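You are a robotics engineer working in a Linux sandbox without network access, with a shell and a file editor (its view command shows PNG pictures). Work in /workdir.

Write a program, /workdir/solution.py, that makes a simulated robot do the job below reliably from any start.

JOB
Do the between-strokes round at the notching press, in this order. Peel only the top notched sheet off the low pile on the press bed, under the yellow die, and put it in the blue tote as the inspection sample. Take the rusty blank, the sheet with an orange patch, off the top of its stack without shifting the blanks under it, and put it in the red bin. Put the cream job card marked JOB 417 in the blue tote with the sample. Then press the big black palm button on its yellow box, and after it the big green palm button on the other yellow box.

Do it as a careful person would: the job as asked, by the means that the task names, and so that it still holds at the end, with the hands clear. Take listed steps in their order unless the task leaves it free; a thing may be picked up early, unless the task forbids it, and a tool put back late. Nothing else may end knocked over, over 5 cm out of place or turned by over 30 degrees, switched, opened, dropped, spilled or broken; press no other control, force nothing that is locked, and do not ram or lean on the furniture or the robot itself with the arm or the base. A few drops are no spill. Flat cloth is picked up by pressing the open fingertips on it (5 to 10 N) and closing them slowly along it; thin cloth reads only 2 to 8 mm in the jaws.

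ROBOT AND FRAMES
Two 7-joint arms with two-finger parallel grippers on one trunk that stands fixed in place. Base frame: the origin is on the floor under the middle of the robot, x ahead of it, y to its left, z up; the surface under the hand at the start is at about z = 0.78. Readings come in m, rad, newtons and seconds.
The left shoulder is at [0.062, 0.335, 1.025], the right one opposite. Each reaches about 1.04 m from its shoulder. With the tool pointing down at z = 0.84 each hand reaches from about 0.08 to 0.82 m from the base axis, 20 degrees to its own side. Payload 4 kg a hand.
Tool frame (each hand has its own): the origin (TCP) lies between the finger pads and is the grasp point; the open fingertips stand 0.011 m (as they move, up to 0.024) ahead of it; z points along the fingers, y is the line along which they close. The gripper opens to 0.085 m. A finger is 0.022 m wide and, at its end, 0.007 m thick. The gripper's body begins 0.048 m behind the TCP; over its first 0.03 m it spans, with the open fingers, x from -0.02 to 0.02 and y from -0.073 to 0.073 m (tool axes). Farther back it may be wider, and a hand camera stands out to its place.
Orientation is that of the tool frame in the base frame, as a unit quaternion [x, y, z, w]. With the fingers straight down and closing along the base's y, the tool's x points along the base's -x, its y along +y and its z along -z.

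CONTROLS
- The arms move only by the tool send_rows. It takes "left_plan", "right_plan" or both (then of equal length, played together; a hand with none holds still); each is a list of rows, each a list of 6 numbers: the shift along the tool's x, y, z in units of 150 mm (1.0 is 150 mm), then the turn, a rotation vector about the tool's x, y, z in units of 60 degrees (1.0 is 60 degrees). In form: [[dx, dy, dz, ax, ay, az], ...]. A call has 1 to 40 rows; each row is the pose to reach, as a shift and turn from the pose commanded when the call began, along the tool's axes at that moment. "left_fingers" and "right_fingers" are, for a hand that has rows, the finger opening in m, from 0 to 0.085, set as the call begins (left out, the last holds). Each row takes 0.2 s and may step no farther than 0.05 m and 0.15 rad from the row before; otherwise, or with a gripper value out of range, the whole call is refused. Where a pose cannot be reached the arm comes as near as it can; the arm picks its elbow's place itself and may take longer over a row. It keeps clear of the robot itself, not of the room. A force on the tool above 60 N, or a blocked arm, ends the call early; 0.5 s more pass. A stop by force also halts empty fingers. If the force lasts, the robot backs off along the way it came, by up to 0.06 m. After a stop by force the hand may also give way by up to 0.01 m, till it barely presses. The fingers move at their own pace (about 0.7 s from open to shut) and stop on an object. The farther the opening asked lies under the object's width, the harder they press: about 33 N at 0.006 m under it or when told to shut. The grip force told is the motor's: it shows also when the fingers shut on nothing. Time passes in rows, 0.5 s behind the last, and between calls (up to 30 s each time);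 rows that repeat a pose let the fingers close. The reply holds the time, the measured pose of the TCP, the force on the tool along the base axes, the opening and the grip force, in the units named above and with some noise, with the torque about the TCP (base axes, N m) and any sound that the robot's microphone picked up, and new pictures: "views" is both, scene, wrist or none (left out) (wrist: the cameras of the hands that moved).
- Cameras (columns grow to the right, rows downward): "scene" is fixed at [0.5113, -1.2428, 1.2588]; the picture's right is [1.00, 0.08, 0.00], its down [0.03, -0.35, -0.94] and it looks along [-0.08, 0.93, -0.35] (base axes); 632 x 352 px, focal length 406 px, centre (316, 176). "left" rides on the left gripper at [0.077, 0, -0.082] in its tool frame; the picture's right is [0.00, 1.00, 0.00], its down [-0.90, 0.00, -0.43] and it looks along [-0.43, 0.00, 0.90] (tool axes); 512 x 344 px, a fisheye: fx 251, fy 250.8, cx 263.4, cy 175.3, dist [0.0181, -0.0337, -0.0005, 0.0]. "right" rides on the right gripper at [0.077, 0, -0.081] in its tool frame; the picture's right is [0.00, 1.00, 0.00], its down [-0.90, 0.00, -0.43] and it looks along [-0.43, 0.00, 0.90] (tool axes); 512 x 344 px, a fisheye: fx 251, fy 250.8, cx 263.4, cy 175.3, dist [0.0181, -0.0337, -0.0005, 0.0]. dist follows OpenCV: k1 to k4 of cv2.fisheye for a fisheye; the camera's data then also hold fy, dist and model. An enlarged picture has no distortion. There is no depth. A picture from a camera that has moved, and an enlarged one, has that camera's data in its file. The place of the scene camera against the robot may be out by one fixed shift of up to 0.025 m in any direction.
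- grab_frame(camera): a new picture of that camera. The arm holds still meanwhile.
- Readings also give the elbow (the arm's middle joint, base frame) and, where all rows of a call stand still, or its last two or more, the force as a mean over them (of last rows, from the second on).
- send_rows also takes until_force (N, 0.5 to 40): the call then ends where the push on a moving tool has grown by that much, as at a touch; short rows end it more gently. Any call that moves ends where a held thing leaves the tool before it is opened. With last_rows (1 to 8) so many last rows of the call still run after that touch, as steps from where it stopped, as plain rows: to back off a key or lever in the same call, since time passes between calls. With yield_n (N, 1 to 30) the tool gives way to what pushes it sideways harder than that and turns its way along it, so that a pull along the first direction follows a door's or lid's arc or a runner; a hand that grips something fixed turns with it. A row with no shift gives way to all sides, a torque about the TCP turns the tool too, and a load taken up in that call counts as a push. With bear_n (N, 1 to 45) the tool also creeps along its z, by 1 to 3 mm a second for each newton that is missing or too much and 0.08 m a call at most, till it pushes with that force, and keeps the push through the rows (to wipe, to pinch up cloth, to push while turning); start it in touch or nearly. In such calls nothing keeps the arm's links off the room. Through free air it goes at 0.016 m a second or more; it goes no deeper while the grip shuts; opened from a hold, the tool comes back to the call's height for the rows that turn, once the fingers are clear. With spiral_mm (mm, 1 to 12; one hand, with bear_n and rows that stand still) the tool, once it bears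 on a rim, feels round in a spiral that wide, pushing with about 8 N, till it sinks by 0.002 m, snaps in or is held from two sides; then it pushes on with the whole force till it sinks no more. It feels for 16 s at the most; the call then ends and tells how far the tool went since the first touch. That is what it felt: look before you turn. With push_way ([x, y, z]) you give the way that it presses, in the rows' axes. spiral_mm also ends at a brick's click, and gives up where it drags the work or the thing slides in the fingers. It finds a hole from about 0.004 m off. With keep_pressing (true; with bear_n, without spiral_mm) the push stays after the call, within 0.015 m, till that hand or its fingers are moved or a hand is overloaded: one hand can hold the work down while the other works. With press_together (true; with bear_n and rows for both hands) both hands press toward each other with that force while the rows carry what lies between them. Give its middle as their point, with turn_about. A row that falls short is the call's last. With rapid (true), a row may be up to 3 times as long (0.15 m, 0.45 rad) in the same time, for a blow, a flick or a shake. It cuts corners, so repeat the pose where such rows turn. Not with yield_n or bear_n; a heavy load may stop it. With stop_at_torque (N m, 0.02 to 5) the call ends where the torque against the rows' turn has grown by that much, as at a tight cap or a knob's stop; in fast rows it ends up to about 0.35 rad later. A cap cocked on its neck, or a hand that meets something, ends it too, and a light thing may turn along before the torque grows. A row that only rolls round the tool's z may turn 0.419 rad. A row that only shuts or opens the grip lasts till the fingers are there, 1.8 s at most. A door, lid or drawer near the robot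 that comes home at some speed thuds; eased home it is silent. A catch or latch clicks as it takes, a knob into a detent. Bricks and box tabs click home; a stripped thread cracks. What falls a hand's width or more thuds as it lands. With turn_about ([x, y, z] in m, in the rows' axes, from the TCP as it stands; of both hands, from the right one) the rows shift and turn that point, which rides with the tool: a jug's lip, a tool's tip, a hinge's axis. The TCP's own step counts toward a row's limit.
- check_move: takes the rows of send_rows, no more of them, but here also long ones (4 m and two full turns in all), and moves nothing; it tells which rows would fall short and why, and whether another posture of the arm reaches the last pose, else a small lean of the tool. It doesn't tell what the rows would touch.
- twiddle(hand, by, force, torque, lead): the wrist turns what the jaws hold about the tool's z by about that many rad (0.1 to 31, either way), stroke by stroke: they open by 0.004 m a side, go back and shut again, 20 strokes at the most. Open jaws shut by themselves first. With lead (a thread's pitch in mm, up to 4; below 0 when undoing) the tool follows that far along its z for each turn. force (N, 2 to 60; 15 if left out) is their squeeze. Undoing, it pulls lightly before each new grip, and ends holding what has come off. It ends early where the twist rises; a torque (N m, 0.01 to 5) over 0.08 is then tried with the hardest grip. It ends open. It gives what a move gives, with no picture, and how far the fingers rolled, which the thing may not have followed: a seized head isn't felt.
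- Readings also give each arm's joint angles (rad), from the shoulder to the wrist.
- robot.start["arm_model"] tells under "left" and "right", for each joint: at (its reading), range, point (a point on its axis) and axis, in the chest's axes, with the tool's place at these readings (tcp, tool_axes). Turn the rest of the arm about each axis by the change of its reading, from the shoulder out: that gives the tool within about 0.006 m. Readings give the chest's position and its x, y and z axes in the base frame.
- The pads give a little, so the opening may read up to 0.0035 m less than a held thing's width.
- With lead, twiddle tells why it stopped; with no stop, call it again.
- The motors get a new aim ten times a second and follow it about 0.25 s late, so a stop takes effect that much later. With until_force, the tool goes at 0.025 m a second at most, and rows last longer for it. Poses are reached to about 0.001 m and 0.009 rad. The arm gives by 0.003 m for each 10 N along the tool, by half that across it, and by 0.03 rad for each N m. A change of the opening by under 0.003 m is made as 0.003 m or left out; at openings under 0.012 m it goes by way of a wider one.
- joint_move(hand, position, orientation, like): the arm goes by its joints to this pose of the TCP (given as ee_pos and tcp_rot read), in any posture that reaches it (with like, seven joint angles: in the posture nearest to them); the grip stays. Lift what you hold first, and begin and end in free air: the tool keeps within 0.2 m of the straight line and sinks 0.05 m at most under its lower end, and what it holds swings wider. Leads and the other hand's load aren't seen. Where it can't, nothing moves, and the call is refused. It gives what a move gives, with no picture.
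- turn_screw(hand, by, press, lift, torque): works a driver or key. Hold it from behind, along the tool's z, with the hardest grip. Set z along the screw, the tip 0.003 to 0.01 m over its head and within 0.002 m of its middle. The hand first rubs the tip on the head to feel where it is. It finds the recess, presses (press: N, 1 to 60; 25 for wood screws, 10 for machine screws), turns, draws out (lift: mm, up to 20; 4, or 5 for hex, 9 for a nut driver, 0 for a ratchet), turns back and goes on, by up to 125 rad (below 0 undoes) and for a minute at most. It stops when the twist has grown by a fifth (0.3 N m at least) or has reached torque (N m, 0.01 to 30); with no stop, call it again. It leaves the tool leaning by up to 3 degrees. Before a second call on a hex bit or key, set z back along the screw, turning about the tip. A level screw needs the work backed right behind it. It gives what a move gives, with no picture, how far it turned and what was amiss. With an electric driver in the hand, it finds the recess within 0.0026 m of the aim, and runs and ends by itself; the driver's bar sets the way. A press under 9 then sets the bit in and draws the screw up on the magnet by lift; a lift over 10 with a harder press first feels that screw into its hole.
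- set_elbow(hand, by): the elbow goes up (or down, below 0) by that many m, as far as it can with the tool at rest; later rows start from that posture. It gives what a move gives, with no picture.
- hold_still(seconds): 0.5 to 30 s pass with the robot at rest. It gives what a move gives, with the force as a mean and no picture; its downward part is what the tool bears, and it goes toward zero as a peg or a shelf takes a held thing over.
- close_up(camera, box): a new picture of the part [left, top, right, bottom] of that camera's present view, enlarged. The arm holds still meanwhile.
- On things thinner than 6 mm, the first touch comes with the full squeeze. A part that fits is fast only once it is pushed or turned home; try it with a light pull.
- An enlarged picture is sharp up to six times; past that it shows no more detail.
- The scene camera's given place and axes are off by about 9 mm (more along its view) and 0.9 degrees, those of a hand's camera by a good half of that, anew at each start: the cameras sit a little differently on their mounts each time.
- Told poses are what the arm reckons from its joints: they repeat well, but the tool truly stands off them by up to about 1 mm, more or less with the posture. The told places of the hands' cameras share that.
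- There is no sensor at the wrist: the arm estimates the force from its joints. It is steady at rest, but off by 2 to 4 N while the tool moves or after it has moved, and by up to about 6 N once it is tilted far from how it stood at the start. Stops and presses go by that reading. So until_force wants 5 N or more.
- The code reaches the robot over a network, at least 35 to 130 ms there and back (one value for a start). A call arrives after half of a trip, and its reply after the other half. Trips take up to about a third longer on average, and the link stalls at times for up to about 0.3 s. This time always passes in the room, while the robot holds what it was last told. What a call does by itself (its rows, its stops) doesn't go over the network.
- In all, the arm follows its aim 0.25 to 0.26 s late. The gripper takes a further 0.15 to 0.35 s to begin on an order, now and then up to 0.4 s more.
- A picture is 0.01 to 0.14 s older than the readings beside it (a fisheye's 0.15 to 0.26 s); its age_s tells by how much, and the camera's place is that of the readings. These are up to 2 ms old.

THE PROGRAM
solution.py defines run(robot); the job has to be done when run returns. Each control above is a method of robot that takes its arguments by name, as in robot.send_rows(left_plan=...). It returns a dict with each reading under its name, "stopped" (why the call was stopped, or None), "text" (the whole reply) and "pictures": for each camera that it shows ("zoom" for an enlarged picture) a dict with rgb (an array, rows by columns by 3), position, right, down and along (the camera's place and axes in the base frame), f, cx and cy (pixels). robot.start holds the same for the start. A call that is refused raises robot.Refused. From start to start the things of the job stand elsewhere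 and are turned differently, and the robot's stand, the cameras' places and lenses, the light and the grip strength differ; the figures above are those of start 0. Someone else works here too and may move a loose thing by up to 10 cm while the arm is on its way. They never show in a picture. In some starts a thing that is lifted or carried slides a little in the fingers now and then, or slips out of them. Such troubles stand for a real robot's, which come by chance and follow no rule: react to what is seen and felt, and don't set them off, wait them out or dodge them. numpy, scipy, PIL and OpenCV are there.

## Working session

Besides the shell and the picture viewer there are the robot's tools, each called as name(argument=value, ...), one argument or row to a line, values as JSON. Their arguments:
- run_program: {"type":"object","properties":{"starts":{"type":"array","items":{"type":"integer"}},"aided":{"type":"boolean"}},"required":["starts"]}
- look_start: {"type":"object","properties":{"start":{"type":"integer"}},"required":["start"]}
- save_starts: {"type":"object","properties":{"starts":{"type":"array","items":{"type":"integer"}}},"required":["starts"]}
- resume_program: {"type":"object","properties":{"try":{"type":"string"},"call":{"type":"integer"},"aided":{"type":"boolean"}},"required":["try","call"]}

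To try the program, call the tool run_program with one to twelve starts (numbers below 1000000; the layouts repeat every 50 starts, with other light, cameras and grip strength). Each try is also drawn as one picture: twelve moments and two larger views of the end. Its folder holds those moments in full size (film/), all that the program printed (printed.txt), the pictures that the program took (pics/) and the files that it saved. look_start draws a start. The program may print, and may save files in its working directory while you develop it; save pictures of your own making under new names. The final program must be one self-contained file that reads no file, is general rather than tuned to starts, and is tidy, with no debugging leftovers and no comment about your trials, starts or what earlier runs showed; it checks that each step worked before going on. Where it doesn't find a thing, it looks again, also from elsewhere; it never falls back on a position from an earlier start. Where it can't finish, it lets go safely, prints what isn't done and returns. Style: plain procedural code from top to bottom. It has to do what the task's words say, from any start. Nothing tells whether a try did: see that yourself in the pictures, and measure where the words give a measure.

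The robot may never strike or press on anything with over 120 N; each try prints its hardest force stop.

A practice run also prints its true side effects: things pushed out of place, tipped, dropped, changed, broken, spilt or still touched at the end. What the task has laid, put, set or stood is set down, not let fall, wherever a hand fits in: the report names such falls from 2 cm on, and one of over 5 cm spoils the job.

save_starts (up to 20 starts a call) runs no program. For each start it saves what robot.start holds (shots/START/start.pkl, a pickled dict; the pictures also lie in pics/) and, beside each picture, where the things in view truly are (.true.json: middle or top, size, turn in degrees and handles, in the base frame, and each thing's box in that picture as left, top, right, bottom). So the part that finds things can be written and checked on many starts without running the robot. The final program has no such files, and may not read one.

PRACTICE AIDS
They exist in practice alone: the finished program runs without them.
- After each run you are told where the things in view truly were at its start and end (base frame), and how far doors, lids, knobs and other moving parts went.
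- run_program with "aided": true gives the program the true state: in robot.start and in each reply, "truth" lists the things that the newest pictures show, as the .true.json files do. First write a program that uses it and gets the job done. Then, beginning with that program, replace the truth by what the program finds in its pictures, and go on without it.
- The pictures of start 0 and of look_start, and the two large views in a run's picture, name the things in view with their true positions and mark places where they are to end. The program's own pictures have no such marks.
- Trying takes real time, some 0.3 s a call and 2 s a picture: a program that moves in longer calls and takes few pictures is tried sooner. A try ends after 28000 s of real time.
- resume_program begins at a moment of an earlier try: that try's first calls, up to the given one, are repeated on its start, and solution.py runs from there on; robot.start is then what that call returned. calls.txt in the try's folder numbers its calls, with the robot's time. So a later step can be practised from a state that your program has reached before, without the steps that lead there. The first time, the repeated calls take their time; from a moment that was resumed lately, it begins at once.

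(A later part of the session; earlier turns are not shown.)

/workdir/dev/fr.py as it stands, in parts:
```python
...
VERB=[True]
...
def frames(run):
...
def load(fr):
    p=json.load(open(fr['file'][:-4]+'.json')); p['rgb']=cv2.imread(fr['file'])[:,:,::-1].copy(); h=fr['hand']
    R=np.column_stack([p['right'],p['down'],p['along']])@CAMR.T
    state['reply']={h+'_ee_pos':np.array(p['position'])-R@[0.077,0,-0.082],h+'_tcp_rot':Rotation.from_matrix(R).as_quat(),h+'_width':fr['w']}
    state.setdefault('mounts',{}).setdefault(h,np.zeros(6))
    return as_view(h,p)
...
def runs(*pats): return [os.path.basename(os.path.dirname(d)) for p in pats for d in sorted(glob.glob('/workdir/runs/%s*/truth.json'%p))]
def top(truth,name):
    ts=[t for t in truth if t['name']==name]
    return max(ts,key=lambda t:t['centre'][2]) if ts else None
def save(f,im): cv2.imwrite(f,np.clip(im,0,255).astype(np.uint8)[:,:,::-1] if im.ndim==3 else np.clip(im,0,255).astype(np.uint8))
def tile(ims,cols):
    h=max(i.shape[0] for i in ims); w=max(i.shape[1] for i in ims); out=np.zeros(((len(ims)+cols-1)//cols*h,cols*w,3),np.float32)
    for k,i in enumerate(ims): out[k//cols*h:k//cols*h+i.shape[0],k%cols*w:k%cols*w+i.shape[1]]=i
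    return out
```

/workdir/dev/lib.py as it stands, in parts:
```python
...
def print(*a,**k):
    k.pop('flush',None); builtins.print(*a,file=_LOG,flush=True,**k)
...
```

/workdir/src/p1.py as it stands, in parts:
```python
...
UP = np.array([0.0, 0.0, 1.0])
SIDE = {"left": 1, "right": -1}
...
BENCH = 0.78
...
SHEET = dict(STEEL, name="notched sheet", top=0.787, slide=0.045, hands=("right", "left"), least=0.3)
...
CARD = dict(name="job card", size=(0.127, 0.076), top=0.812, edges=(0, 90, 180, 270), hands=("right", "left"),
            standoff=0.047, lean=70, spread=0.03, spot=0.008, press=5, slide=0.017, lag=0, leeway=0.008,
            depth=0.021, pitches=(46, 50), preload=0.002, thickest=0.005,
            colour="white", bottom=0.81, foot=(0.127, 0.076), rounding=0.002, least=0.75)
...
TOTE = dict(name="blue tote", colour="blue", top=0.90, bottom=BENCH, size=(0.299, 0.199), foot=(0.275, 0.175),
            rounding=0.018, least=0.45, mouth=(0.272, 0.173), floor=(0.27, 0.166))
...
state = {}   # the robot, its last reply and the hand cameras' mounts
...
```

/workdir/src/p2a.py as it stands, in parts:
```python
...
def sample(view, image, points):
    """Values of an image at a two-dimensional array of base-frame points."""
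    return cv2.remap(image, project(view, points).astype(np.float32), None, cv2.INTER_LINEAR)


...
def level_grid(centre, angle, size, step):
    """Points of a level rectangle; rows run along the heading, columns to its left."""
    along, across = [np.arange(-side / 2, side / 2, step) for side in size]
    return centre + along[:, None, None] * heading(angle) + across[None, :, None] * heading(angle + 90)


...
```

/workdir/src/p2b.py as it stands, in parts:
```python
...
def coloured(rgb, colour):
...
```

run_program(
  starts=[1021,1022,1023,1024,1025,1026,1027,1028,1029,1030],
)

```text
start 1021: the program ran to its end; ended at 389 s after 175 calls; force stops 0; side effects: none; picture: runs/062_start1021/film.png
truly, at the start (base frame, m): notched sheet middle [0.869, -0.103, 0.787], turned -77.0 degrees; dispatch tote middle [0.415, -0.419, 0.84], turned -100.0 degrees; rusty blank middle [0.752, 0.334, 0.88], turned -90.0 degrees; reject bin middle [0.389, 0.204, 0.842], turned -51.0 degrees; job card middle [0.35, -0.009, 0.811], turned -90.0 degrees; black palm button middle [0.585, 0.08, 0.849], slid to -0.0 (shut 0.0, open 0.006); green palm button middle [0.585, -0.3, 0.849], slid to -0.0 (shut 0.0, open 0.006); counter reset button middle [0.565, 0.255, 0.852], slid to -0.0 (shut 0.0, open 0.005); sanding block middle [0.35, -0.009, 0.795], turned -90.0 degrees; mode selector middle [0.58, 0.35, 0.854], turned to 0.0 degrees (shut 0.0, open 60.0); stop button middle [0.57, 0.415, 0.852], slid to -0.0 (shut 0.0, open 0.005); start button middle [0.57, 0.465, 0.852], slid to -0.0 (shut 0.0, open 0.005); steel blank middle [0.752, 0.334, 0.879], turned -91.0 degrees; steel blank middle [0.752, 0.334, 0.879], turned -91.0 degrees; steel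 blank middle [0.752, 0.334, 0.878], turned -91.0 degrees; steel blank middle [0.752, 0.334, 0.877], turned -91.0 degrees
truly, at the end (base frame, m): notched sheet middle [0.431, -0.421, 0.784], turned -99.0 degrees; dispatch tote middle [0.415, -0.419, 0.84], turned -100.0 degrees; rusty blank middle [0.388, 0.204, 0.784], turned -141.0 degrees; reject bin middle [0.389, 0.204, 0.843], turned -51.0 degrees; job card middle [0.425, -0.36, 0.786], turned -100.0 degrees; black palm button middle [0.585, 0.08, 0.849], slid to -0.0 (shut 0.0, open 0.006); green palm button middle [0.585, -0.3, 0.849], slid to -0.0 (shut 0.0, open 0.006); big spanner middle [0.305, 0.774, 0.785], turned -88.0 degrees; marker pen middle [0.4, 0.75, 0.789], turned -82.0 degrees
truly, parts that move: black palm button slides from 0 (shut) to 6 (open) mm: -0 at the start, -0 to 6 on the way, -0 at the end; green palm button slides from 0 (shut) to 6 (open) mm: -0 at the start, -0 to 6 on the way, -0 at the end; counter reset button slides from 0 (shut) to 5 (open) mm: -0 at the start, -0 to -0 on the way, -0 at the end; mode selector turns from 0 (shut) to 60 (open) degrees: 0 at the start, 0 to 0 on the way, 0 at the end; stop button slides from 0 (shut) to 5 (open) mm: -0 at the start, -0 to -0 on the way, -0 at the end; start button slides from 0 (shut) to 5 (open) mm: -0 at the start, -0 to -0 on the way, -0 at the end; emergency stop knob slides from 0 (shut) to 8 (open) mm: 0 at the start, 0 to 0 on the way, 0 at the end; mains isolator turns from 0 (shut) to 90 (open) degrees: 90 at the start, 90 to 90 on the way, 90 at the end
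The round is done.

start 1022: the program ran to its end; ended at 436 s after 200 calls; force stops 0; side effects: none; picture: runs/062_start1022/film.png
truly, at the start (base frame, m): notched sheet middle [0.819, -0.153, 0.787], turned -77.0 degrees; dispatch tote middle [0.387, -0.517, 0.84], turned -87.0 degrees; rusty blank middle [0.702, 0.284, 0.88], turned -90.0 degrees; reject bin middle [0.363, 0.11, 0.843], turned 42.0 degrees; job card middle [0.3, -0.267, 0.811], turned -90.0 degrees; black palm button middle [0.535, 0.03, 0.849], slid to -0.0 (shut 0.0, open 0.006); green palm button middle [0.535, -0.35, 0.849], slid to -0.0 (shut 0.0, open 0.006); sanding block middle [0.3, -0.267, 0.795], turned -90.0 degrees; counter reset button middle [0.515, 0.205, 0.852], slid to -0.0 (shut 0.0, open 0.005); mode selector middle [0.53, 0.3, 0.854], turned to 0.0 degrees (shut 0.0, open 60.0)
truly, at the end (base frame, m): notched sheet middle [0.403, -0.517, 0.784], turned -85.0 degrees; dispatch tote middle [0.387, -0.517, 0.84], turned -87.0 degrees; rusty blank middle [0.365, 0.112, 0.784], turned -48.0 degrees; reject bin middle [0.363, 0.11, 0.843], turned 42.0 degrees; job card middle [0.391, -0.579, 0.786], turned -87.0 degrees; black palm button middle [0.535, 0.03, 0.849], slid to -0.0 (shut 0.0, open 0.006); green palm button middle [0.535, -0.35, 0.849], slid to -0.0 (shut 0.0, open 0.006); big spanner middle [0.255, 0.724, 0.785], turned -88.0 degrees; marker pen middle [0.35, 0.7, 0.789], turned -82.0 degrees; sanding block middle [0.301, -0.261, 0.795], turned -90.0 degrees; shank nut middle [0.939, -0.199, 1.039], turned to 0.0 degrees (shut 0.0, open 360.0)
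truly, parts that move: black palm button slides from 0 (shut) to 6 (open) mm: -0 at the start, -0 to 6 on the way, -0 at the end; green palm button slides from 0 (shut) to 6 (open) mm: -0 at the start, -0 to 6 on the way, -0 at the end; counter reset button slides from 0 (shut) to 5 (open) mm: -0 at the start, -0 to -0 on the way, -0 at the end; mode selector turns from 0 (shut) to 60 (open) degrees: 0 at the start, 0 to 0 on the way, 0 at the end; stop button slides from 0 (shut) to 5 (open) mm: -0 at the start, -0 to -0 on the way, -0 at the end; start button slides from 0 (shut) to 5 (open) mm: -0 at the start, -0 to -0 on the way, -0 at the end; emergency stop knob slides from 0 (shut) to 8 (open) mm: 0 at the start, 0 to 0 on the way, 0 at the end; mains isolator turns from 0 (shut) to 90 (open) degrees: 90 at the start, 90 to 90 on the way, 90 at the end
The round is done.

start 1023: the program ran to its end; ended at 420 s after 186 calls; force stops 0; side effects: none; picture: runs/062_start1023/film.png
truly, at the start (base frame, m): notched sheet middle [0.819, -0.153, 0.787], turned -77.0 degrees; dispatch tote middle [0.371, -0.474, 0.84], turned 50.0 degrees; rusty blank middle [0.702, 0.284, 0.88], turned -90.0 degrees; reject bin middle [0.285, 0.268, 0.842], turned 12.0 degrees; job card middle [0.333, -0.09, 0.811], turned -90.0 degrees; black palm button middle [0.535, 0.03, 0.849], slid to -0.0 (shut 0.0, open 0.006); green palm button middle [0.535, -0.35, 0.849], slid to -0.0 (shut 0.0, open 0.006); counter reset button middle [0.515, 0.205, 0.852], slid to -0.0 (shut 0.0, open 0.005); mode selector middle [0.53, 0.3, 0.854], turned to 0.0 degrees (shut 0.0, open 60.0); sanding block middle [0.333, -0.09, 0.795], turned -90.0 degrees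; stop button middle [0.52, 0.365, 0.852], slid to -0.0 (shut 0.0, open 0.005)
truly, at the end (base frame, m): notched sheet middle [0.386, -0.486, 0.784], turned -130.0 degrees; dispatch tote middle [0.371, -0.474, 0.84], turned 50.0 degrees; rusty blank middle [0.28, 0.266, 0.784], turned -79.0 degrees; reject bin middle [0.285, 0.268, 0.843], turned 12.0 degrees; job card middle [0.412, -0.42, 0.786], turned 139.0 degrees; black palm button middle [0.535, 0.03, 0.849], slid to -0.0 (shut 0.0, open 0.006); green palm button middle [0.535, -0.35, 0.849], slid to -0.0 (shut 0.0, open 0.006); big spanner middle [0.255, 0.724, 0.785], turned -88.0 degrees; marker pen middle [0.35, 0.7, 0.789], turned -82.0 degrees; shank nut middle [0.939, -0.199, 1.039], turned to 0.0 degrees (shut 0.0, open 360.0)
truly, parts that move: black palm button slides from 0 (shut) to 6 (open) mm: -0 at the start, -0 to 6 on the way, -0 at the end; green palm button slides from 0 (shut) to 6 (open) mm: -0 at the start, -0 to 6 on the way, -0 at the end; counter reset button slides from 0 (shut) to 5 (open) mm: -0 at the start, -0 to -0 on the way, -0 at the end; mode selector turns from 0 (shut) to 60 (open) degrees: 0 at the start, 0 to 0 on the way, 0 at the end; stop button slides from 0 (shut) to 5 (open) mm: -0 at the start, -0 to -0 on the way, -0 at the end; start button slides from 0 (shut) to 5 (open) mm: -0 at the start, -0 to -0 on the way, -0 at the end; emergency stop knob slides from 0 (shut) to 8 (open) mm: 0 at the start, 0 to 0 on the way, 0 at the end; mains isolator turns from 0 (shut) to 90 (open) degrees: 90 at the start, 90 to 90 on the way, 90 at the end
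The round is done.

start 1024: the program ran to its end; ended at 408 s after 190 calls; force stops 0; side effects: none; picture: runs/062_start1024/film.png
truly, at the start (base frame, m): notched sheet middle [0.819, -0.103, 0.787], turned -77.0 degrees; dispatch tote middle [0.38, -0.336, 0.84], turned -103.0 degrees; rusty blank middle [0.702, 0.334, 0.88], turned -90.0 degrees; reject bin middle [0.364, 0.274, 0.842], turned -13.0 degrees; job card middle [0.3, 0.066, 0.811], turned -90.0 degrees; black palm button middle [0.535, 0.08, 0.849], slid to -0.0 (shut 0.0, open 0.006); green palm button middle [0.535, -0.3, 0.849], slid to -0.0 (shut 0.0, open 0.006); counter reset button middle [0.515, 0.255, 0.852], slid to -0.0 (shut 0.0, open 0.005); sanding block middle [0.3, 0.066, 0.795], turned -90.0 degrees; mode selector middle [0.53, 0.35, 0.854], turned to 0.0 degrees (shut 0.0, open 60.0); stop button middle [0.52, 0.415, 0.852], slid to -0.0 (shut 0.0, open 0.005)
truly, at the end (base frame, m): notched sheet middle [0.398, -0.342, 0.784], turned -102.0 degrees; dispatch tote middle [0.38, -0.336, 0.84], turned -103.0 degrees; rusty blank middle [0.362, 0.276, 0.784], turned -103.0 degrees; reject bin middle [0.364, 0.274, 0.843], turned -13.0 degrees; job card middle [0.393, -0.274, 0.786], turned -103.0 degrees; black palm button middle [0.535, 0.08, 0.849], slid to -0.0 (shut 0.0, open 0.006); green palm button middle [0.535, -0.3, 0.849], slid to -0.0 (shut 0.0, open 0.006); big spanner middle [0.255, 0.774, 0.785], turned -88.0 degrees; marker pen middle [0.35, 0.75, 0.789], turned -82.0 degrees; shank nut middle [0.939, -0.149, 1.039], turned to 0.0 degrees (shut 0.0, open 360.0); emergency stop knob middle [0.535, 0.53, 0.869], slid to 0.0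 (shut 0.0, open 0.008)
truly, parts that move: black palm button slides from 0 (shut) to 6 (open) mm: -0 at the start, -0 to 6 on the way, -0 at the end; green palm button slides from 0 (shut) to 6 (open) mm: -0 at the start, -0 to 6 on the way, -0 at the end; counter reset button slides from 0 (shut) to 5 (open) mm: -0 at the start, -0 to -0 on the way, -0 at the end; mode selector turns from 0 (shut) to 60 (open) degrees: 0 at the start, 0 to 0 on the way, 0 at the end; stop button slides from 0 (shut) to 5 (open) mm: -0 at the start, -0 to -0 on the way, -0 at the end; start button slides from 0 (shut) to 5 (open) mm: -0 at the start, -0 to -0 on the way, -0 at the end; emergency stop knob slides from 0 (shut) to 8 (open) mm: 0 at the start, 0 to 0 on the way, 0 at the end; mains isolator turns from 0 (shut) to 90 (open) degrees: 90 at the start, 90 to 90 on the way, 90 at the end
The round is done.

start 1025: the program ran to its end; ended at 407 s after 189 calls; force stops 0; side effects: none; picture: runs/062_start1025/film.png
truly, at the start (base frame, m): notched sheet middle [0.819, -0.153, 0.787], turned -77.0 degrees; dispatch tote middle [0.34, -0.318, 0.84], turned 167.0 degrees; rusty blank middle [0.702, 0.284, 0.88], turned -90.0 degrees; reject bin middle [0.377, 0.136, 0.843], turned 24.0 degrees; job card middle [0.343, -0.09, 0.811], turned -90.0 degrees; black palm button middle [0.535, 0.03, 0.849], slid to -0.0 (shut 0.0, open 0.006); green palm button middle [0.535, -0.35, 0.849], slid to -0.0 (shut 0.0, open 0.006); counter reset button middle [0.515, 0.205, 0.852], slid to -0.0 (shut 0.0, open 0.005); mode selector middle [0.53, 0.3, 0.854], turned to 0.0 degrees (shut 0.0, open 60.0); stop button middle [0.52, 0.365, 0.852],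 slid to -0.0 (shut 0.0, open 0.005); start button middle [0.52, 0.415, 0.852], slid to -0.0 (shut 0.0, open 0.005); steel blank middle [0.702, 0.284, 0.879], turned -91.0 degrees; steel blank middle [0.702, 0.284, 0.879], turned -91.0 degrees; steel blank middle [0.703, 0.284, 0.877], turned -91.0 degrees; steel blank middle [0.701, 0.285, 0.875], turned -92.0 degrees; steel blank middle [0.702, 0.285, 0.876], turned -91.0 degrees
truly, at the end (base frame, m): notched sheet middle [0.343, -0.3, 0.784], turned -13.0 degrees; dispatch tote middle [0.34, -0.318, 0.84], turned 167.0 degrees; rusty blank middle [0.378, 0.137, 0.784], turned -66.0 degrees; reject bin middle [0.377, 0.136, 0.843], turned 24.0 degrees; job card middle [0.35, -0.273, 0.786], turned 167.0 degrees; black palm button middle [0.535, 0.03, 0.849], slid to -0.0 (shut 0.0, open 0.006); green palm button middle [0.535, -0.35, 0.849], slid to -0.0 (shut 0.0, open 0.006); big spanner middle [0.255, 0.724, 0.785], turned -88.0 degrees; marker pen middle [0.35, 0.7, 0.789], turned -82.0 degrees; shank nut middle [0.939, -0.199, 1.039], turned to 0.0 degrees (shut 0.0, open 360.0)
truly, parts that move: black palm button slides from 0 (shut) to 6 (open) mm: -0 at the start, -0 to 6 on the way, -0 at the end; green palm button slides from 0 (shut) to 6 (open) mm: -0 at the start, -0 to 6 on the way, -0 at the end; counter reset button slides from 0 (shut) to 5 (open) mm: -0 at the start, -0 to -0 on the way, -0 at the end; mode selector turns from 0 (shut) to 60 (open) degrees: 0 at the start, 0 to 0 on the way, 0 at the end; stop button slides from 0 (shut) to 5 (open) mm: -0 at the start, -0 to -0 on the way, -0 at the end; start button slides from 0 (shut) to 5 (open) mm: -0 at the start, -0 to -0 on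 the way, -0 at the end; emergency stop knob slides from 0 (shut) to 8 (open) mm: 0 at the start, 0 to 0 on the way, 0 at the end; mains isolator turns from 0 (shut) to 90 (open) degrees: 90 at the start, 90 to 90 on the way, 90 at the end
The round is done.

start 1026: the program ran to its end; ended at 403 s after 192 calls; force stops 0; side effects: none; picture: runs/062_start1026/film.png
truly, at the start (base frame, m): notched sheet middle [0.819, -0.153, 0.787], turned -77.0 degrees; dispatch tote middle [0.368, -0.332, 0.84], turned 97.0 degrees; rusty blank middle [0.702, 0.284, 0.88], turned -90.0 degrees; reject bin middle [0.368, 0.278, 0.842], turned 7.0 degrees; job card middle [0.3, -0.011, 0.811], turned -90.0 degrees; black palm button middle [0.535, 0.03, 0.849], slid to -0.0 (shut 0.0, open 0.006); green palm button middle [0.535, -0.35, 0.849], slid to -0.0 (shut 0.0, open 0.006); counter reset button middle [0.515, 0.205, 0.852], slid to -0.0 (shut 0.0, open 0.005); sanding block middle [0.3, -0.011, 0.795], turned -90.0 degrees; mode selector middle [0.53, 0.3, 0.854], turned to 0.0 degrees (shut 0.0, open 60.0); stop button middle [0.52, 0.365, 0.852], slid to -0.0 (shut 0.0, open 0.005)
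truly, at the end (base frame, m): notched sheet middle [0.349, -0.335, 0.784], turned 98.0 degrees; dispatch tote middle [0.368, -0.332, 0.84], turned 97.0 degrees; rusty blank middle [0.365, 0.278, 0.784], turned -83.0 degrees; reject bin middle [0.368, 0.278, 0.843], turned 7.0 degrees; job card middle [0.357, -0.269, 0.786], turned -173.0 degrees; black palm button middle [0.535, 0.03, 0.849], slid to -0.0 (shut 0.0, open 0.006); green palm button middle [0.535, -0.35, 0.849], slid to -0.0 (shut 0.0, open 0.006); big spanner middle [0.255, 0.724, 0.785], turned -88.0 degrees; marker pen middle [0.35, 0.7, 0.789], turned -82.0 degrees; shank nut middle [0.939, -0.199, 1.039], turned to 0.0 degrees (shut 0.0, open 360.0)
truly, parts that move: black palm button slides from 0 (shut) to 6 (open) mm: -0 at the start, -0 to 6 on the way, -0 at the end; green palm button slides from 0 (shut) to 6 (open) mm: -0 at the start, -0 to 6 on the way, -0 at the end; counter reset button slides from 0 (shut) to 5 (open) mm: -0 at the start, -0 to -0 on the way, -0 at the end; mode selector turns from 0 (shut) to 60 (open) degrees: 0 at the start, 0 to 0 on the way, 0 at the end; stop button slides from 0 (shut) to 5 (open) mm: -0 at the start, -0 to -0 on the way, -0 at the end; start button slides from 0 (shut) to 5 (open) mm: -0 at the start, -0 to -0 on the way, -0 at the end; emergency stop knob slides from 0 (shut) to 8 (open) mm: 0 at the start, 0 to 0 on the way, 0 at the end; mains isolator turns from 0 (shut) to 90 (open) degrees: 90 at the start, 90 to 90 on the way, 90 at the end
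The round is done.

start 1027: the program ran to its end; ended at 426 s after 198 calls; force stops 0; side effects: none; picture: runs/062_start1027/film.png
truly, at the start (base frame, m): notched sheet middle [0.819, -0.203, 0.787], turned -77.0 degrees; dispatch tote middle [0.344, -0.24, 0.84], turned -106.0 degrees; rusty blank middle [0.702, 0.234, 0.88], turned -90.0 degrees; reject bin middle [0.29, 0.331, 0.842], turned 0.0 degrees; job card middle [0.3, 0.039, 0.811], turned -90.0 degrees; black palm button middle [0.535, -0.02, 0.849], slid to -0.0 (shut 0.0, open 0.006); green palm button middle [0.535, -0.4, 0.849], slid to -0.0 (shut 0.0, open 0.006); counter reset button middle [0.515, 0.155, 0.852], slid to -0.0 (shut 0.0, open 0.005); mode selector middle [0.53, 0.25, 0.854], turned to 0.0 degrees (shut 0.0, open 60.0); stop button middle [0.52, 0.315, 0.852], slid to -0.0 (shut 0.0, open 0.005); start button middle [0.52, 0.365, 0.852], slid to -0.0 (shut 0.0, open 0.005); sanding block middle [0.3, 0.039, 0.795], turned -90.0 degrees; steel blank middle [0.702, 0.234, 0.879], turned -91.0 degrees; steel blank middle [0.702, 0.234, 0.879], turned -91.0 degrees; steel blank middle [0.701, 0.235, 0.875], turned -92.0 degrees; steel blank middle [0.702, 0.235, 0.876], turned -91.0 degrees
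truly, at the end (base frame, m): notched sheet middle [0.36, -0.243, 0.784], turned -107.0 degrees; dispatch tote middle [0.344, -0.24, 0.84], turned -106.0 degrees; rusty blank middle [0.286, 0.332, 0.784], turned 91.0 degrees; reject bin middle [0.29, 0.331, 0.843], turned 0.0 degrees; job card middle [0.305, -0.212, 0.786], turned -106.0 degrees; black palm button middle [0.535, -0.02, 0.849], slid to -0.0 (shut 0.0, open 0.006); green palm button middle [0.535, -0.4, 0.849], slid to -0.0 (shut 0.0, open 0.006); big spanner middle [0.255, 0.674, 0.785], turned -88.0 degrees; marker pen middle [0.35, 0.65, 0.789], turned -82.0 degrees; shank nut middle [0.939, -0.249, 1.039], turned to 0.0 degrees (shut 0.0, open 360.0)
truly, parts that move: black palm button slides from 0 (shut) to 6 (open) mm: -0 at the start, -0 to 6 on the way, -0 at the end; green palm button slides from 0 (shut) to 6 (open) mm: -0 at the start, -0 to 6 on the way, -0 at the end; counter reset button slides from 0 (shut) to 5 (open) mm: -0 at the start, -0 to -0 on the way, -0 at the end; mode selector turns from 0 (shut) to 60 (open) degrees: 0 at the start, 0 to 0 on the way, 0 at the end; stop button slides from 0 (shut) to 5 (open) mm: -0 at the start, -0 to -0 on the way, -0 at the end; start button slides from 0 (shut) to 5 (open) mm: -0 at the start, -0 to -0 on the way, -0 at the end; emergency stop knob slides from 0 (shut) to 8 (open) mm: 0 at the start, 0 to 0 on the way, 0 at the end; mains isolator turns from 0 (shut) to 90 (open) degrees: 90 at the start, 90 to 90 on the way, 90 at the end
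The round is done.

start 1028: the program ran to its end; ended at 418 s after 202 calls; force stops 0; side effects: none; picture: runs/062_start1028/film.png
truly, at the start (base frame, m): notched sheet middle [0.869, -0.203, 0.787], turned -77.0 degrees; dispatch tote middle [0.402, -0.673, 0.84], turned 63.0 degrees; rusty blank middle [0.752, 0.234, 0.88], turned -90.0 degrees; reject bin middle [0.355, -0.013, 0.843], turned 174.0 degrees; job card middle [0.35, -0.319, 0.811], turned -90.0 degrees; black palm button middle [0.585, -0.02, 0.849], slid to -0.0 (shut 0.0, open 0.006); green palm button middle [0.585, -0.4, 0.849], slid to -0.0 (shut 0.0, open 0.006); sanding block middle [0.35, -0.319, 0.795], turned -90.0 degrees; counter reset button middle [0.565, 0.155, 0.852], slid to -0.0 (shut 0.0, open 0.005)
truly, at the end (base frame, m): notched sheet middle [0.42, -0.679, 0.784], turned -117.0 degrees; dispatch tote middle [0.402, -0.673, 0.84], turned 63.0 degrees; rusty blank middle [0.356, -0.013, 0.784], turned -95.0 degrees; reject bin middle [0.355, -0.013, 0.843], turned 174.0 degrees; job card middle [0.444, -0.627, 0.786], turned -117.0 degrees; black palm button middle [0.585, -0.02, 0.849], slid to -0.0 (shut 0.0, open 0.006); green palm button middle [0.585, -0.4, 0.849], slid to -0.0 (shut 0.0, open 0.006); big spanner middle [0.305, 0.674, 0.785], turned -88.0 degrees; sanding block middle [0.348, -0.322, 0.795], turned -91.0 degrees; marker pen middle [0.4, 0.65, 0.789], turned -82.0 degrees
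truly, parts that move: black palm button slides from 0 (shut) to 6 (open) mm: -0 at the start, -0 to 6 on the way, -0 at the end; green palm button slides from 0 (shut) to 6 (open) mm: -0 at the start, -0 to 6 on the way, -0 at the end; counter reset button slides from 0 (shut) to 5 (open) mm: -0 at the start, -0 to -0 on the way, -0 at the end; mode selector turns from 0 (shut) to 60 (open) degrees: 0 at the start, 0 to 0 on the way, 0 at the end; stop button slides from 0 (shut) to 5 (open) mm: -0 at the start, -0 to -0 on the way, -0 at the end; start button slides from 0 (shut) to 5 (open) mm: -0 at the start, -0 to -0 on the way, -0 at the end; emergency stop knob slides from 0 (shut) to 8 (open) mm: 0 at the start, 0 to 0 on the way, 0 at the end; mains isolator turns from 0 (shut) to 90 (open) degrees: 90 at the start, 90 to 90 on the way, 90 at the end
The round is done.

start 1029: the program ran to its end; ended at 415 s after 197 calls; force stops 0; side effects: none; picture: runs/062_start1029/film.png
truly, at the start (base frame, m): notched sheet middle [0.819, -0.203, 0.787], turned -77.0 degrees; dispatch tote middle [0.371, -0.273, 0.84], turned -168.0 degrees; rusty blank middle [0.702, 0.234, 0.88], turned -90.0 degrees; reject bin middle [0.279, 0.344, 0.842], turned 172.0 degrees; job card middle [0.3, 0.006, 0.811], turned -90.0 degrees; black palm button middle [0.535, -0.02, 0.849], slid to -0.0 (shut 0.0, open 0.006); green palm button middle [0.535, -0.4, 0.849], slid to -0.0 (shut 0.0, open 0.006); counter reset button middle [0.515, 0.155, 0.852], slid to -0.0 (shut 0.0, open 0.005); mode selector middle [0.53, 0.25, 0.854], turned to 0.0 degrees (shut 0.0, open 60.0); stop button middle [0.52, 0.315, 0.852], slid to -0.0 (shut 0.0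, open 0.005); start button middle [0.52, 0.365, 0.852], slid to -0.0 (shut 0.0, open 0.005); steel blank middle [0.702, 0.234, 0.879], turned -91.0 degrees; steel blank middle [0.702, 0.234, 0.879], turned -91.0 degrees; steel blank middle [0.702, 0.234, 0.878], turned -91.0 degrees; emergency stop knob middle [0.535, 0.43, 0.869], slid to 0.0 (shut 0.0, open 0.008); steel blank middle [0.701, 0.235, 0.875], turned -92.0 degrees
truly, at the end (base frame, m): notched sheet middle [0.364, -0.253, 0.784], turned 12.0 degrees; dispatch tote middle [0.371, -0.273, 0.84], turned -168.0 degrees; rusty blank middle [0.278, 0.345, 0.784], turned 82.0 degrees; reject bin middle [0.279, 0.344, 0.843], turned 172.0 degrees; job card middle [0.361, -0.239, 0.786], turned -168.0 degrees; black palm button middle [0.535, -0.02, 0.849], slid to -0.0 (shut 0.0, open 0.006); green palm button middle [0.535, -0.4, 0.849], slid to -0.0 (shut 0.0, open 0.006); big spanner middle [0.255, 0.674, 0.785], turned -88.0 degrees; marker pen middle [0.35, 0.65, 0.789], turned -82.0 degrees; shank nut middle [0.939, -0.249, 1.039], turned to 0.0 degrees (shut 0.0, open 360.0)
truly, parts that move: black palm button slides from 0 (shut) to 6 (open) mm: -0 at the start, -0 to 6 on the way, -0 at the end; green palm button slides from 0 (shut) to 6 (open) mm: -0 at the start, -0 to 6 on the way, -0 at the end; counter reset button slides from 0 (shut) to 5 (open) mm: -0 at the start, -0 to -0 on the way, -0 at the end; mode selector turns from 0 (shut) to 60 (open) degrees: 0 at the start, 0 to 0 on the way, 0 at the end; stop button slides from 0 (shut) to 5 (open) mm: -0 at the start, -0 to -0 on the way, -0 at the end; start button slides from 0 (shut) to 5 (open) mm: -0 at the start, -0 to -0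 on the way, -0 at the end; emergency stop knob slides from 0 (shut) to 8 (open) mm: 0 at the start, 0 to 0 on the way, 0 at the end; mains isolator turns from 0 (shut) to 90 (open) degrees: 90 at the start, 90 to 90 on the way, 90 at the end
The round is done.

start 1030: the program ran to its end; ended at 546 s after 213 calls; force stops 0; side effects: none; picture: runs/062_start1030/film.png
truly, at the start (base frame, m): notched sheet middle [0.819, -0.203, 0.787], turned -77.0 degrees; dispatch tote middle [0.39, -0.332, 0.84], turned 98.0 degrees; rusty blank middle [0.702, 0.234, 0.88], turned -90.0 degrees; reject bin middle [0.323, 0.385, 0.842], turned 61.0 degrees; job card middle [0.3, -0.001, 0.811], turned -90.0 degrees; black palm button middle [0.535, -0.02, 0.849], slid to -0.0 (shut 0.0, open 0.006); green palm button middle [0.535, -0.4, 0.849], slid to -0.0 (shut 0.0, open 0.006); counter reset button middle [0.515, 0.155, 0.852], slid to -0.0 (shut 0.0, open 0.005); mode selector middle [0.53, 0.25, 0.854], turned to 0.0 degrees (shut 0.0, open 60.0); stop button middle [0.52, 0.315, 0.852], slid to -0.0 (shut 0.0, open 0.005); sanding block middle [0.3, -0.001, 0.795], turned -90.0 degrees; start button middle [0.52, 0.365, 0.852], slid to -0.0 (shut 0.0, open 0.005)
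truly, at the end (base frame, m): notched sheet middle [0.405, -0.331, 0.784], turned -82.0 degrees; dispatch tote middle [0.39, -0.332, 0.84], turned 98.0 degrees; rusty blank middle [0.325, 0.386, 0.784], turned -28.0 degrees; reject bin middle [0.323, 0.385, 0.843], turned 61.0 degrees; job card middle [0.379, -0.269, 0.786], turned -171.0 degrees; black palm button middle [0.535, -0.02, 0.849], slid to -0.0 (shut 0.0, open 0.006); green palm button middle [0.535, -0.4, 0.849], slid to -0.0 (shut 0.0, open 0.006); big spanner middle [0.255, 0.674, 0.785], turned -88.0 degrees; marker pen middle [0.35, 0.65, 0.789], turned -82.0 degrees
truly, parts that move: black palm button slides from 0 (shut) to 6 (open) mm: -0 at the start, -0 to -0 on the way, -0 at the end; green palm button slides from 0 (shut) to 6 (open) mm: -0 at the start, -0 to -0 on the way, -0 at the end; counter reset button slides from 0 (shut) to 5 (open) mm: -0 at the start, -0 to -0 on the way, -0 at the end; mode selector turns from 0 (shut) to 60 (open) degrees: 0 at the start, 0 to 0 on the way, 0 at the end; stop button slides from 0 (shut) to 5 (open) mm: -0 at the start, -0 to -0 on the way, -0 at the end; start button slides from 0 (shut) to 5 (open) mm: -0 at the start, -0 to -0 on the way, -0 at the end; emergency stop knob slides from 0 (shut) to 8 (open) mm: 0 at the start, 0 to 0 on the way, 0 at the end; mains isolator turns from 0 (shut) to 90 (open) degrees: 90 at the start, 90 to 90 on the way, 90 at the end
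Stopped: the job card was not found. Not done: the job card into the blue tote; pressing the black palm button; pressing the green palm button.
```

```bash
cd /workdir && d=runs/062_start1030; ls $d $d/pics | tr '\n' ' '; echo; tail -75 $d/calls.txt | cut -c1-170
```

```text
runs/062_start1030: calls.txt film film.png pics printed.txt solution.py  runs/062_start1030/pics: 000_left.json 000_left.png 000_right.json 000_right.png 000_scene.json 000_scene.png 005_left.json 005_left.png 009_left.json 009_left.png 014_left.json 014_left.png 018_left.json 018_left.png 021_left.json 021_left.png 025_left.json 025_left.png 028_left.json 028_left.png 036_right.json 036_right.png 040_right.json 040_right.png 045_right.json 045_right.png 049_right.json 049_right.png 052_right.json 052_right.png 056_right.json 056_right.png 059_right.json 059_right.png 065_right.json 065_right.png 068_right.json 068_right.png 078_right.json 078_right.png 090_right.json 090_right.png 100_right.json 100_right.png 105_left.json 105_left.png 108_left.json 108_left.png 118_left.json 118_left.png 130_left.json 130_left.png 138_left.json 138_left.png 143_right.json 143_right.png 146_right.json 146_right.png 155_right.json 155_right.png 166_right.json 166_right.png 174_right.json 174_right.png 177_right.json 177_right.png 182_right.json 182_right.png 187_right.json 187_right.png 189_right.json 189_right.png 195_left.json 195_left.png 199_left.json 199_left.png 202_left.json 202_left.png 205_left.json 205_left.png 209_left.json 209_left.png 212_left.json 212_left.png 216_left.json 216_left.png 219_left.json 219_left.png 223_left.json 223_left.png 227_right.json 227_right.png 230_right.json 230_right.png 234_right.json 234_right.png 237_right.json 237_right.png 240_right.json 240_right.png 244_right.json 244_right.png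 247_right.json 247_right.png 250_right.json 250_right.png 
139 324.3 s send_rows
140 328.4 s send_rows
141 330.1 s send_rows
142 333.0 s send_rows
143 334.8 s send_rows
144 335.9 s hold_still
145 335.9 s grab_frame
146 338.7 s joint_move
147 339.8 s hold_still
148 339.9 s grab_frame
149 341.6 s send_rows
150 343.5 s joint_move
151 344.6 s hold_still
152 344.7 s grab_frame
153 346.9 s send_rows
154 354.0 s joint_move
155 356.0 s send_rows
156 357.1 s hold_still
157 357.2 s grab_frame
158 359.2 s hold_still
159 359.3 s grab_frame
160 366.2 s send_rows
161 373.1 s joint_move
162 378.0 s joint_move
163 379.1 s hold_still
164 379.2 s grab_frame
165 385.8 s joint_move
166 386.9 s hold_still
167 387.0 s grab_frame
168 394.5 s joint_move
169 395.7 s hold_still
170 395.8 s grab_frame
171 404.7 s joint_move
172 405.8 s hold_still
173 405.9 s grab_frame
174 412.8 s joint_move
175 413.9 s hold_still
176 414.0 s grab_frame
177 421.5 s joint_move
178 422.6 s hold_still
179 422.7 s grab_frame
180 434.6 s joint_move
181 435.7 s hold_still
182 435.8 s grab_frame
183 450.7 s joint_move
184 451.8 s hold_still
185 451.9 s grab_frame
186 459.4 s joint_move
187 460.5 s hold_still
188 460.6 s grab_frame
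189 467.0 s joint_move
190 470.8 s joint_move
191 471.9 s hold_still
192 472.0 s grab_frame
193 479.5 s joint_move
194 480.6 s hold_still
195 480.7 s grab_frame
196 489.7 s joint_move
197 490.8 s hold_still
198 490.9 s grab_frame
199 497.9 s joint_move
200 498.9 s hold_still
201 499.1 s grab_frame
202 506.6 s joint_move
203 507.8 s hold_still
204 507.9 s grab_frame
205 520.1 s joint_move
206 521.2 s hold_still
207 521.3 s grab_frame
208 535.9 s joint_move
209 537.0 s hold_still
210 537.1 s grab_frame
211 544.5 s joint_move
212 545.6 s hold_still
213 545.7 s grab_frame
```

```bash
cd /workdir && d=runs/062_start1030; python - <<'E'
from PIL import Image
d='/workdir/runs/062_start1030/pics/'
fs=['100_right','166_right','174_right','177_right','182_right','187_right']
W=Image.new('RGB',(512*3,344*2))
for i,f in enumerate(fs): W.paste(Image.open(d+f+'.png'),(512*(i%3),344*(i//3)))
W.save('/tmp/m.png')
E
```

```text
(no output)
```

View /tmp/m.png

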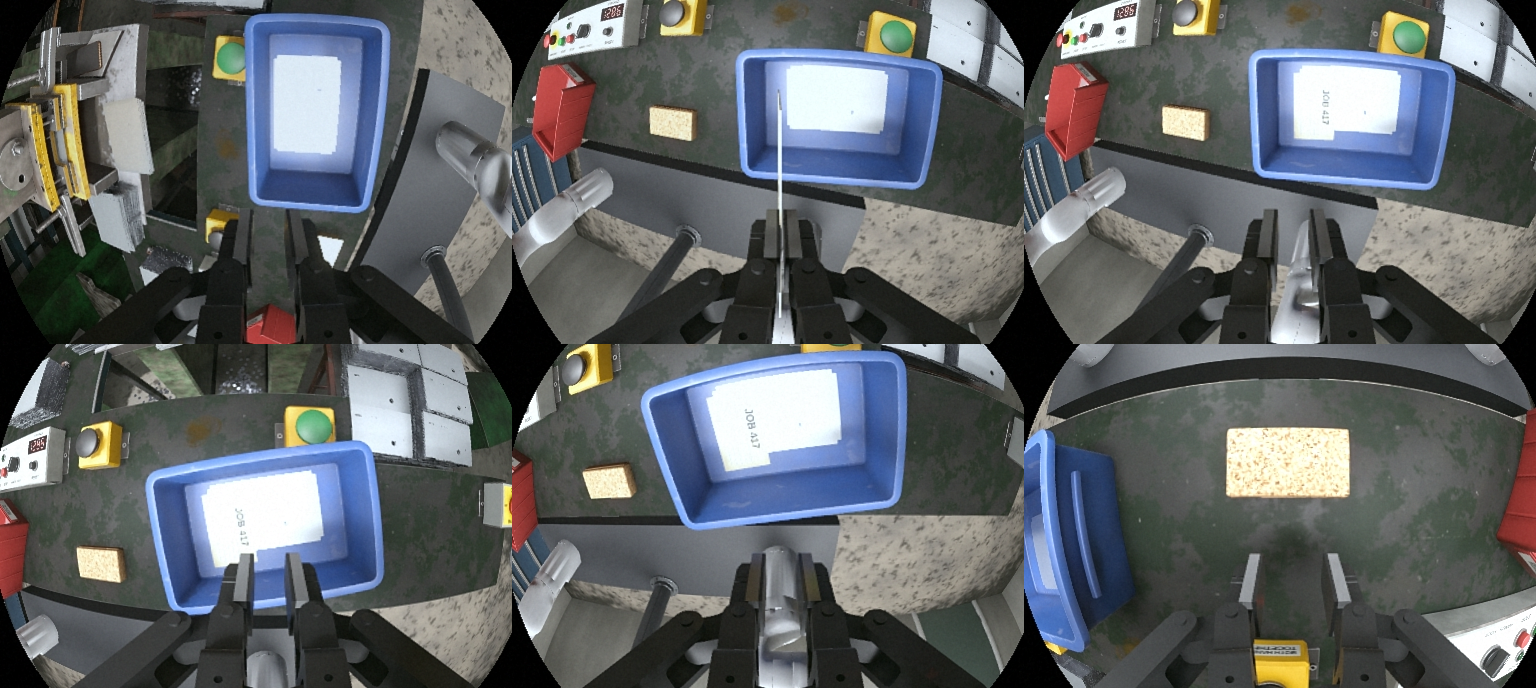

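```bash
cd /workdir && cat dev/fr.py; ls dev; grep -h "IN BOX" runs/0[45]*/log.txt runs/06*/log.txt | awk '{printf "%.2f\n",$3}' | sort -n | head -30 | tr '\n' ' '; cat runs/062_start1030/pics/174_right.json | head -c 900
```

```text
import sys,json,glob,re,types,time
import numpy as np,cv2
np.set_printoptions(precision=3,suppress=True,linewidth=200)
import os
SRC=[f for f in ['p1.py','p2a.py','p2b.py'] if os.path.exists('/workdir/src/'+f)]
exec(''.join(open('/workdir/src/'+f).read() for f in SRC))
VERB=[True]
def note(*a):
    if VERB[0]: print('   ',*a)
CAMR=np.column_stack([[0,1,0],[-0.9025,0,-0.4307],[-0.4307,0,0.9025]])
def frames(run):
    d='/workdir/runs/'+run
    T=json.load(open(d+'/truth.json')); keys=sorted(T,key=int)
    W={}
    for l in open(d+'/log.txt'):
        m=re.match(r' *(\d+) +[\d.]+ [lr] (grab_frame|close_up).* w (\S+)',l)
        if m: W[m[1]]=float(m[3])
    fs=[f for f in sorted(glob.glob(d+'/pics/*.png')) if '/000_' not in f]
    out=[]
    for f,k in [(d+'/pics/000_left.png',None),(d+'/pics/000_right.png',None)]+list(zip(fs,keys)):
        out.append(dict(file=f,hand=f.split('_')[-1][:-4],who=T[k]['who'] if k else ['survey'],truth=T[k]['truth'] if k else [],w=W.get(k,0.085)))
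    return out
def load(fr):
    p=json.load(open(fr['file'][:-4]+'.json')); p['rgb']=cv2.imread(fr['file'])[:,:,::-1].copy(); h=fr['hand']
    R=np.column_stack([p['right'],p['down'],p['along']])@CAMR.T
    state['reply']={h+'_ee_pos':np.array(p['position'])-R@[0.077,0,-0.082],h+'_tcp_rot':Rotation.from_matrix(R).as_quat(),h+'_width':fr['w']}
    state.setdefault('mounts',{}).setdefault(h,np.zeros(6))
    return as_view(h,p)
def mounts(run,fresh=False):
    f='/workdir/runs/'+run+'/mounts.json'
    state['mounts']={h:np.zeros(6) for h in SIDE}
    if os.path.exists(f) and not fresh:
        state['mounts']={h:np.array(v) for h,v in json.load(open(f)).items()}; return
    F=frames(run)
    for h in SIDE: calibrate(h,[load(x) for x in F if x['hand']==h and 'survey' in x['who']])
    json.dump({h:v.tolist() for h,v in state['mounts'].items()},open(f,'w'))
def runs(*pats): return [os.path.basename(os.path.dirname(d)) for p in pats for d in sorted(glob.glob('/workdir/runs/%s*/truth.json'%p))]
def top(truth,name):
    ts=[t for t in truth if t['name']==name]
    return max(ts,key=lambda t:t['centre'][2]) if ts else None
def save(f,im): cv2.imwrite(f,np.clip(im,0,255).astype(np.uint8)[:,:,::-1] if im.ndim==3 else np.clip(im,0,255).astype(np.uint8))
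def tile(ims,cols):
    h=max(i.shape[0] for i in ims); w=max(i.shape[1] for i in ims); out=np.zeros(((len(ims)+cols-1)//cols*h,cols*w,3),np.float32)
    for k,i in enumerate(ims): out[k//cols*h:k//cols*h+i.shape[0],k%cols*w:k%cols*w+i.shape[1]]=i
    return out
after.sh
blk.py
coll.py
e1.py
e10.py
e2.py
e3.py
e4.py
e5.py
e6.py
e7.py
e8.py
e9.py
fr.py
grid.py
held.sh
kin.py
lg.sh
lib.py
mk.sh
mont.py
offline.py
pe.sh
pk.sh
plan.py
resume.py
steps.py
study.py
t4.py
under.py
0.00 0.00 0.00 0.02 0.13 0.13 0.14 0.14 0.14 0.15 0.16 0.17 0.17 0.19 0.25 0.27 0.33 0.34 0.35 0.37 0.40 0.42 0.48 0.49 0.50 0.50 0.51 0.56 0.57 0.57 {"position": [0.4628, -0.2956, 1.2503], "right": [0.1413, -0.9736, -0.1791], "down": [-0.8823, -0.2059, 0.4232], "along": [-0.4489, 0.0982, -0.8882], "f": 251.0, "cx": 263.4, "cy": 175.3, "fy": 250.8, "dist": [0.0181, -0.0337, -0.0005, 0.0], "model": "fisheye", "age_s": 0.161}
```

```bash
cd /workdir && cat > dev/e11.py <<'E'
exec(open('/workdir/dev/fr.py').read())
import pickle
VERB[0]=False
out=[]
for run in runs('03','04','05','06'):
    try: F=frames(run)
    except Exception as e: continue
    state['mounts']={h:np.zeros(6) for h in SIDE}
    for l in open('/workdir/runs/'+run+'/log.txt'):
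        m=re.match(r'MOUNT (\w+) \[(.*?)\] \[(.*?)\]',l)
        if m: state['mounts'][m[1]]=np.r_[np.array(m[2].split(),float)/1000,np.radians(np.array(m[3].split(),float))]
    for fr in F:
        tote=top(fr['truth'],'dispatch tote')
        if not tote or not ({'seen_in','hover'}&set(fr['who'][:3])): continue
        v=load(fr)
        c=np.array(tote['centre'])
        if np.linalg.norm((v['at']-c)[:2])>0.25: continue
        def inside(n):
            return [t for t in fr['truth'] if t['name']==n and t['centre'][2]<0.82 and np.linalg.norm((np.array(t['centre'])-c)[:2])<0.14]
        grid=level_grid(c*[1,1,0]+(BENCH+0.005)*UP,tote['yaw'],TOTE['floor'],0.002)
        out.append(dict(run=run,file=fr['file'],who=fr['who'],card=inside('job card'),sheet=inside('notched sheet'),w=fr['w'],
                        raw=sample(v,v['raw'],grid),rgb=sample(v,v['rgb'],grid),clear=sample(v,v['clear'],grid)>0.99,tote=tote))
pickle.dump(out,open('/tmp/inbox.pkl','wb'))
print(len(out),sum(bool(o['card']) for o in out),sum(bool(o['sheet']) and not o['card'] for o in out))
E
python dev/e11.py
```

```text
252 48 111
```

```bash
cd /workdir && cat > dev/e12.py <<'E'
exec(open('/workdir/dev/fr.py').read())
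import pickle
D=pickle.load(open('/tmp/inbox.pkl','rb'))
from collections import Counter
print(Counter((o['who'][1],bool(o['card']),bool(o['sheet']),o['w']>0.005) for o in D))
print(Counter(o['run'][:3] for o in D))
E
python dev/e12.py; ls runs | cut -c1-3 | uniq -c | tr '\n' ' '; ls runs/059_start259 runs/050*
```

```text
Counter({('hover', False, False, False): 91, ('hover', False, True, False): 65, ('seen_in', False, True, True): 45, ('seen_in', True, True, True): 38, ('seen_in', True, False, True): 10, ('seen_in', False, False, False): 2, ('seen_in', False, True, False): 1})
Counter({'061': 40, '059': 36, '044': 31, '054': 31, '040': 25, '053': 18, '035': 16, '058': 16, '043': 12, '051': 12, '060': 8, '034': 4, '057': 3})
      1 004       1 005       1 006       3 007       1 008       2 009       1 010       1 011       1 012       2 013       2 014       1 015       2 016       1 017       1 018       8 019       1 020       1 021       1 022       1 023       1 024      12 025       1 026       1 027       1 028       1 029       1 030       1 031       1 032       1 033       3 034       6 035       1 036       1 037       1 038       1 039       8 040       1 041       1 042       6 043       8 044       1 045       1 046       1 047       1 048       1 049       1 050       4 051       1 052       6 053       8 054      10 055       4 056       6 057       8 058      10 059       8 060      10 061      10 062 runs/050_start41:
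pics

runs/059_start259:
calls.txt
film
film.png
log.txt
mounts.json
pics
printed.txt
solution.py
truth.json
```

```bash
cd /workdir && cat > dev/e12.py <<'E'
exec(open('/workdir/dev/fr.py').read())
import pickle
D=pickle.load(open('/tmp/inbox.pkl','rb'))
P=[o for o in D if o['who'][1]=='seen_in' and (o['card'] or o['sheet'])]
def meas(o):
    rgb, near = cv2.GaussianBlur(o['rgb'], (0, 0), 1.5), np.ones((5, 5))
    pale = (coloured(rgb, "pale") & o['clear']).astype(np.uint8)
    pale = cv2.erode(pale, near) > 0
    if not pale.any(): return 0,0,0,0
    raw=o['raw']
    tint = cv2.GaussianBlur(raw[..., 0] - raw[..., 2], (0, 0), 1.5)
    ink = cv2.morphologyEx(raw.mean(axis=2), cv2.MORPH_BLACKHAT, np.ones((7, 7))) * pale
    A=0.002**2/np.prod(CARD['size'])
    t=pale&(tint > np.percentile(tint[pale], 30) + 9); i=pale&(cv2.dilate(ink, near) > 30)
    return (t|i).sum()*A,t.sum()*A,i.sum()*A,pale.sum()*0.002**2/np.prod(SHEET['size'])
ims=[]
for o in sorted(P,key=lambda o:(bool(o['card']),meas(o)[0])):
    m=meas(o); im=np.ascontiguousarray(np.pad(o['raw'],((0,30),(0,4),(0,0))))
    cv2.putText(im,"%s %.2f"%('C' if o['card'] else '-',m[0]),(0,147),0,0.4,(255,255,0),1)
    cv2.putText(im,"%.2f %.2f"%m[1:3],(0,160),0,0.4,(255,255,0),1)
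    ims.append(im)
save('/tmp/m.png',tile(ims,16))
E
python dev/e12.py
```

```text
(no output)
```

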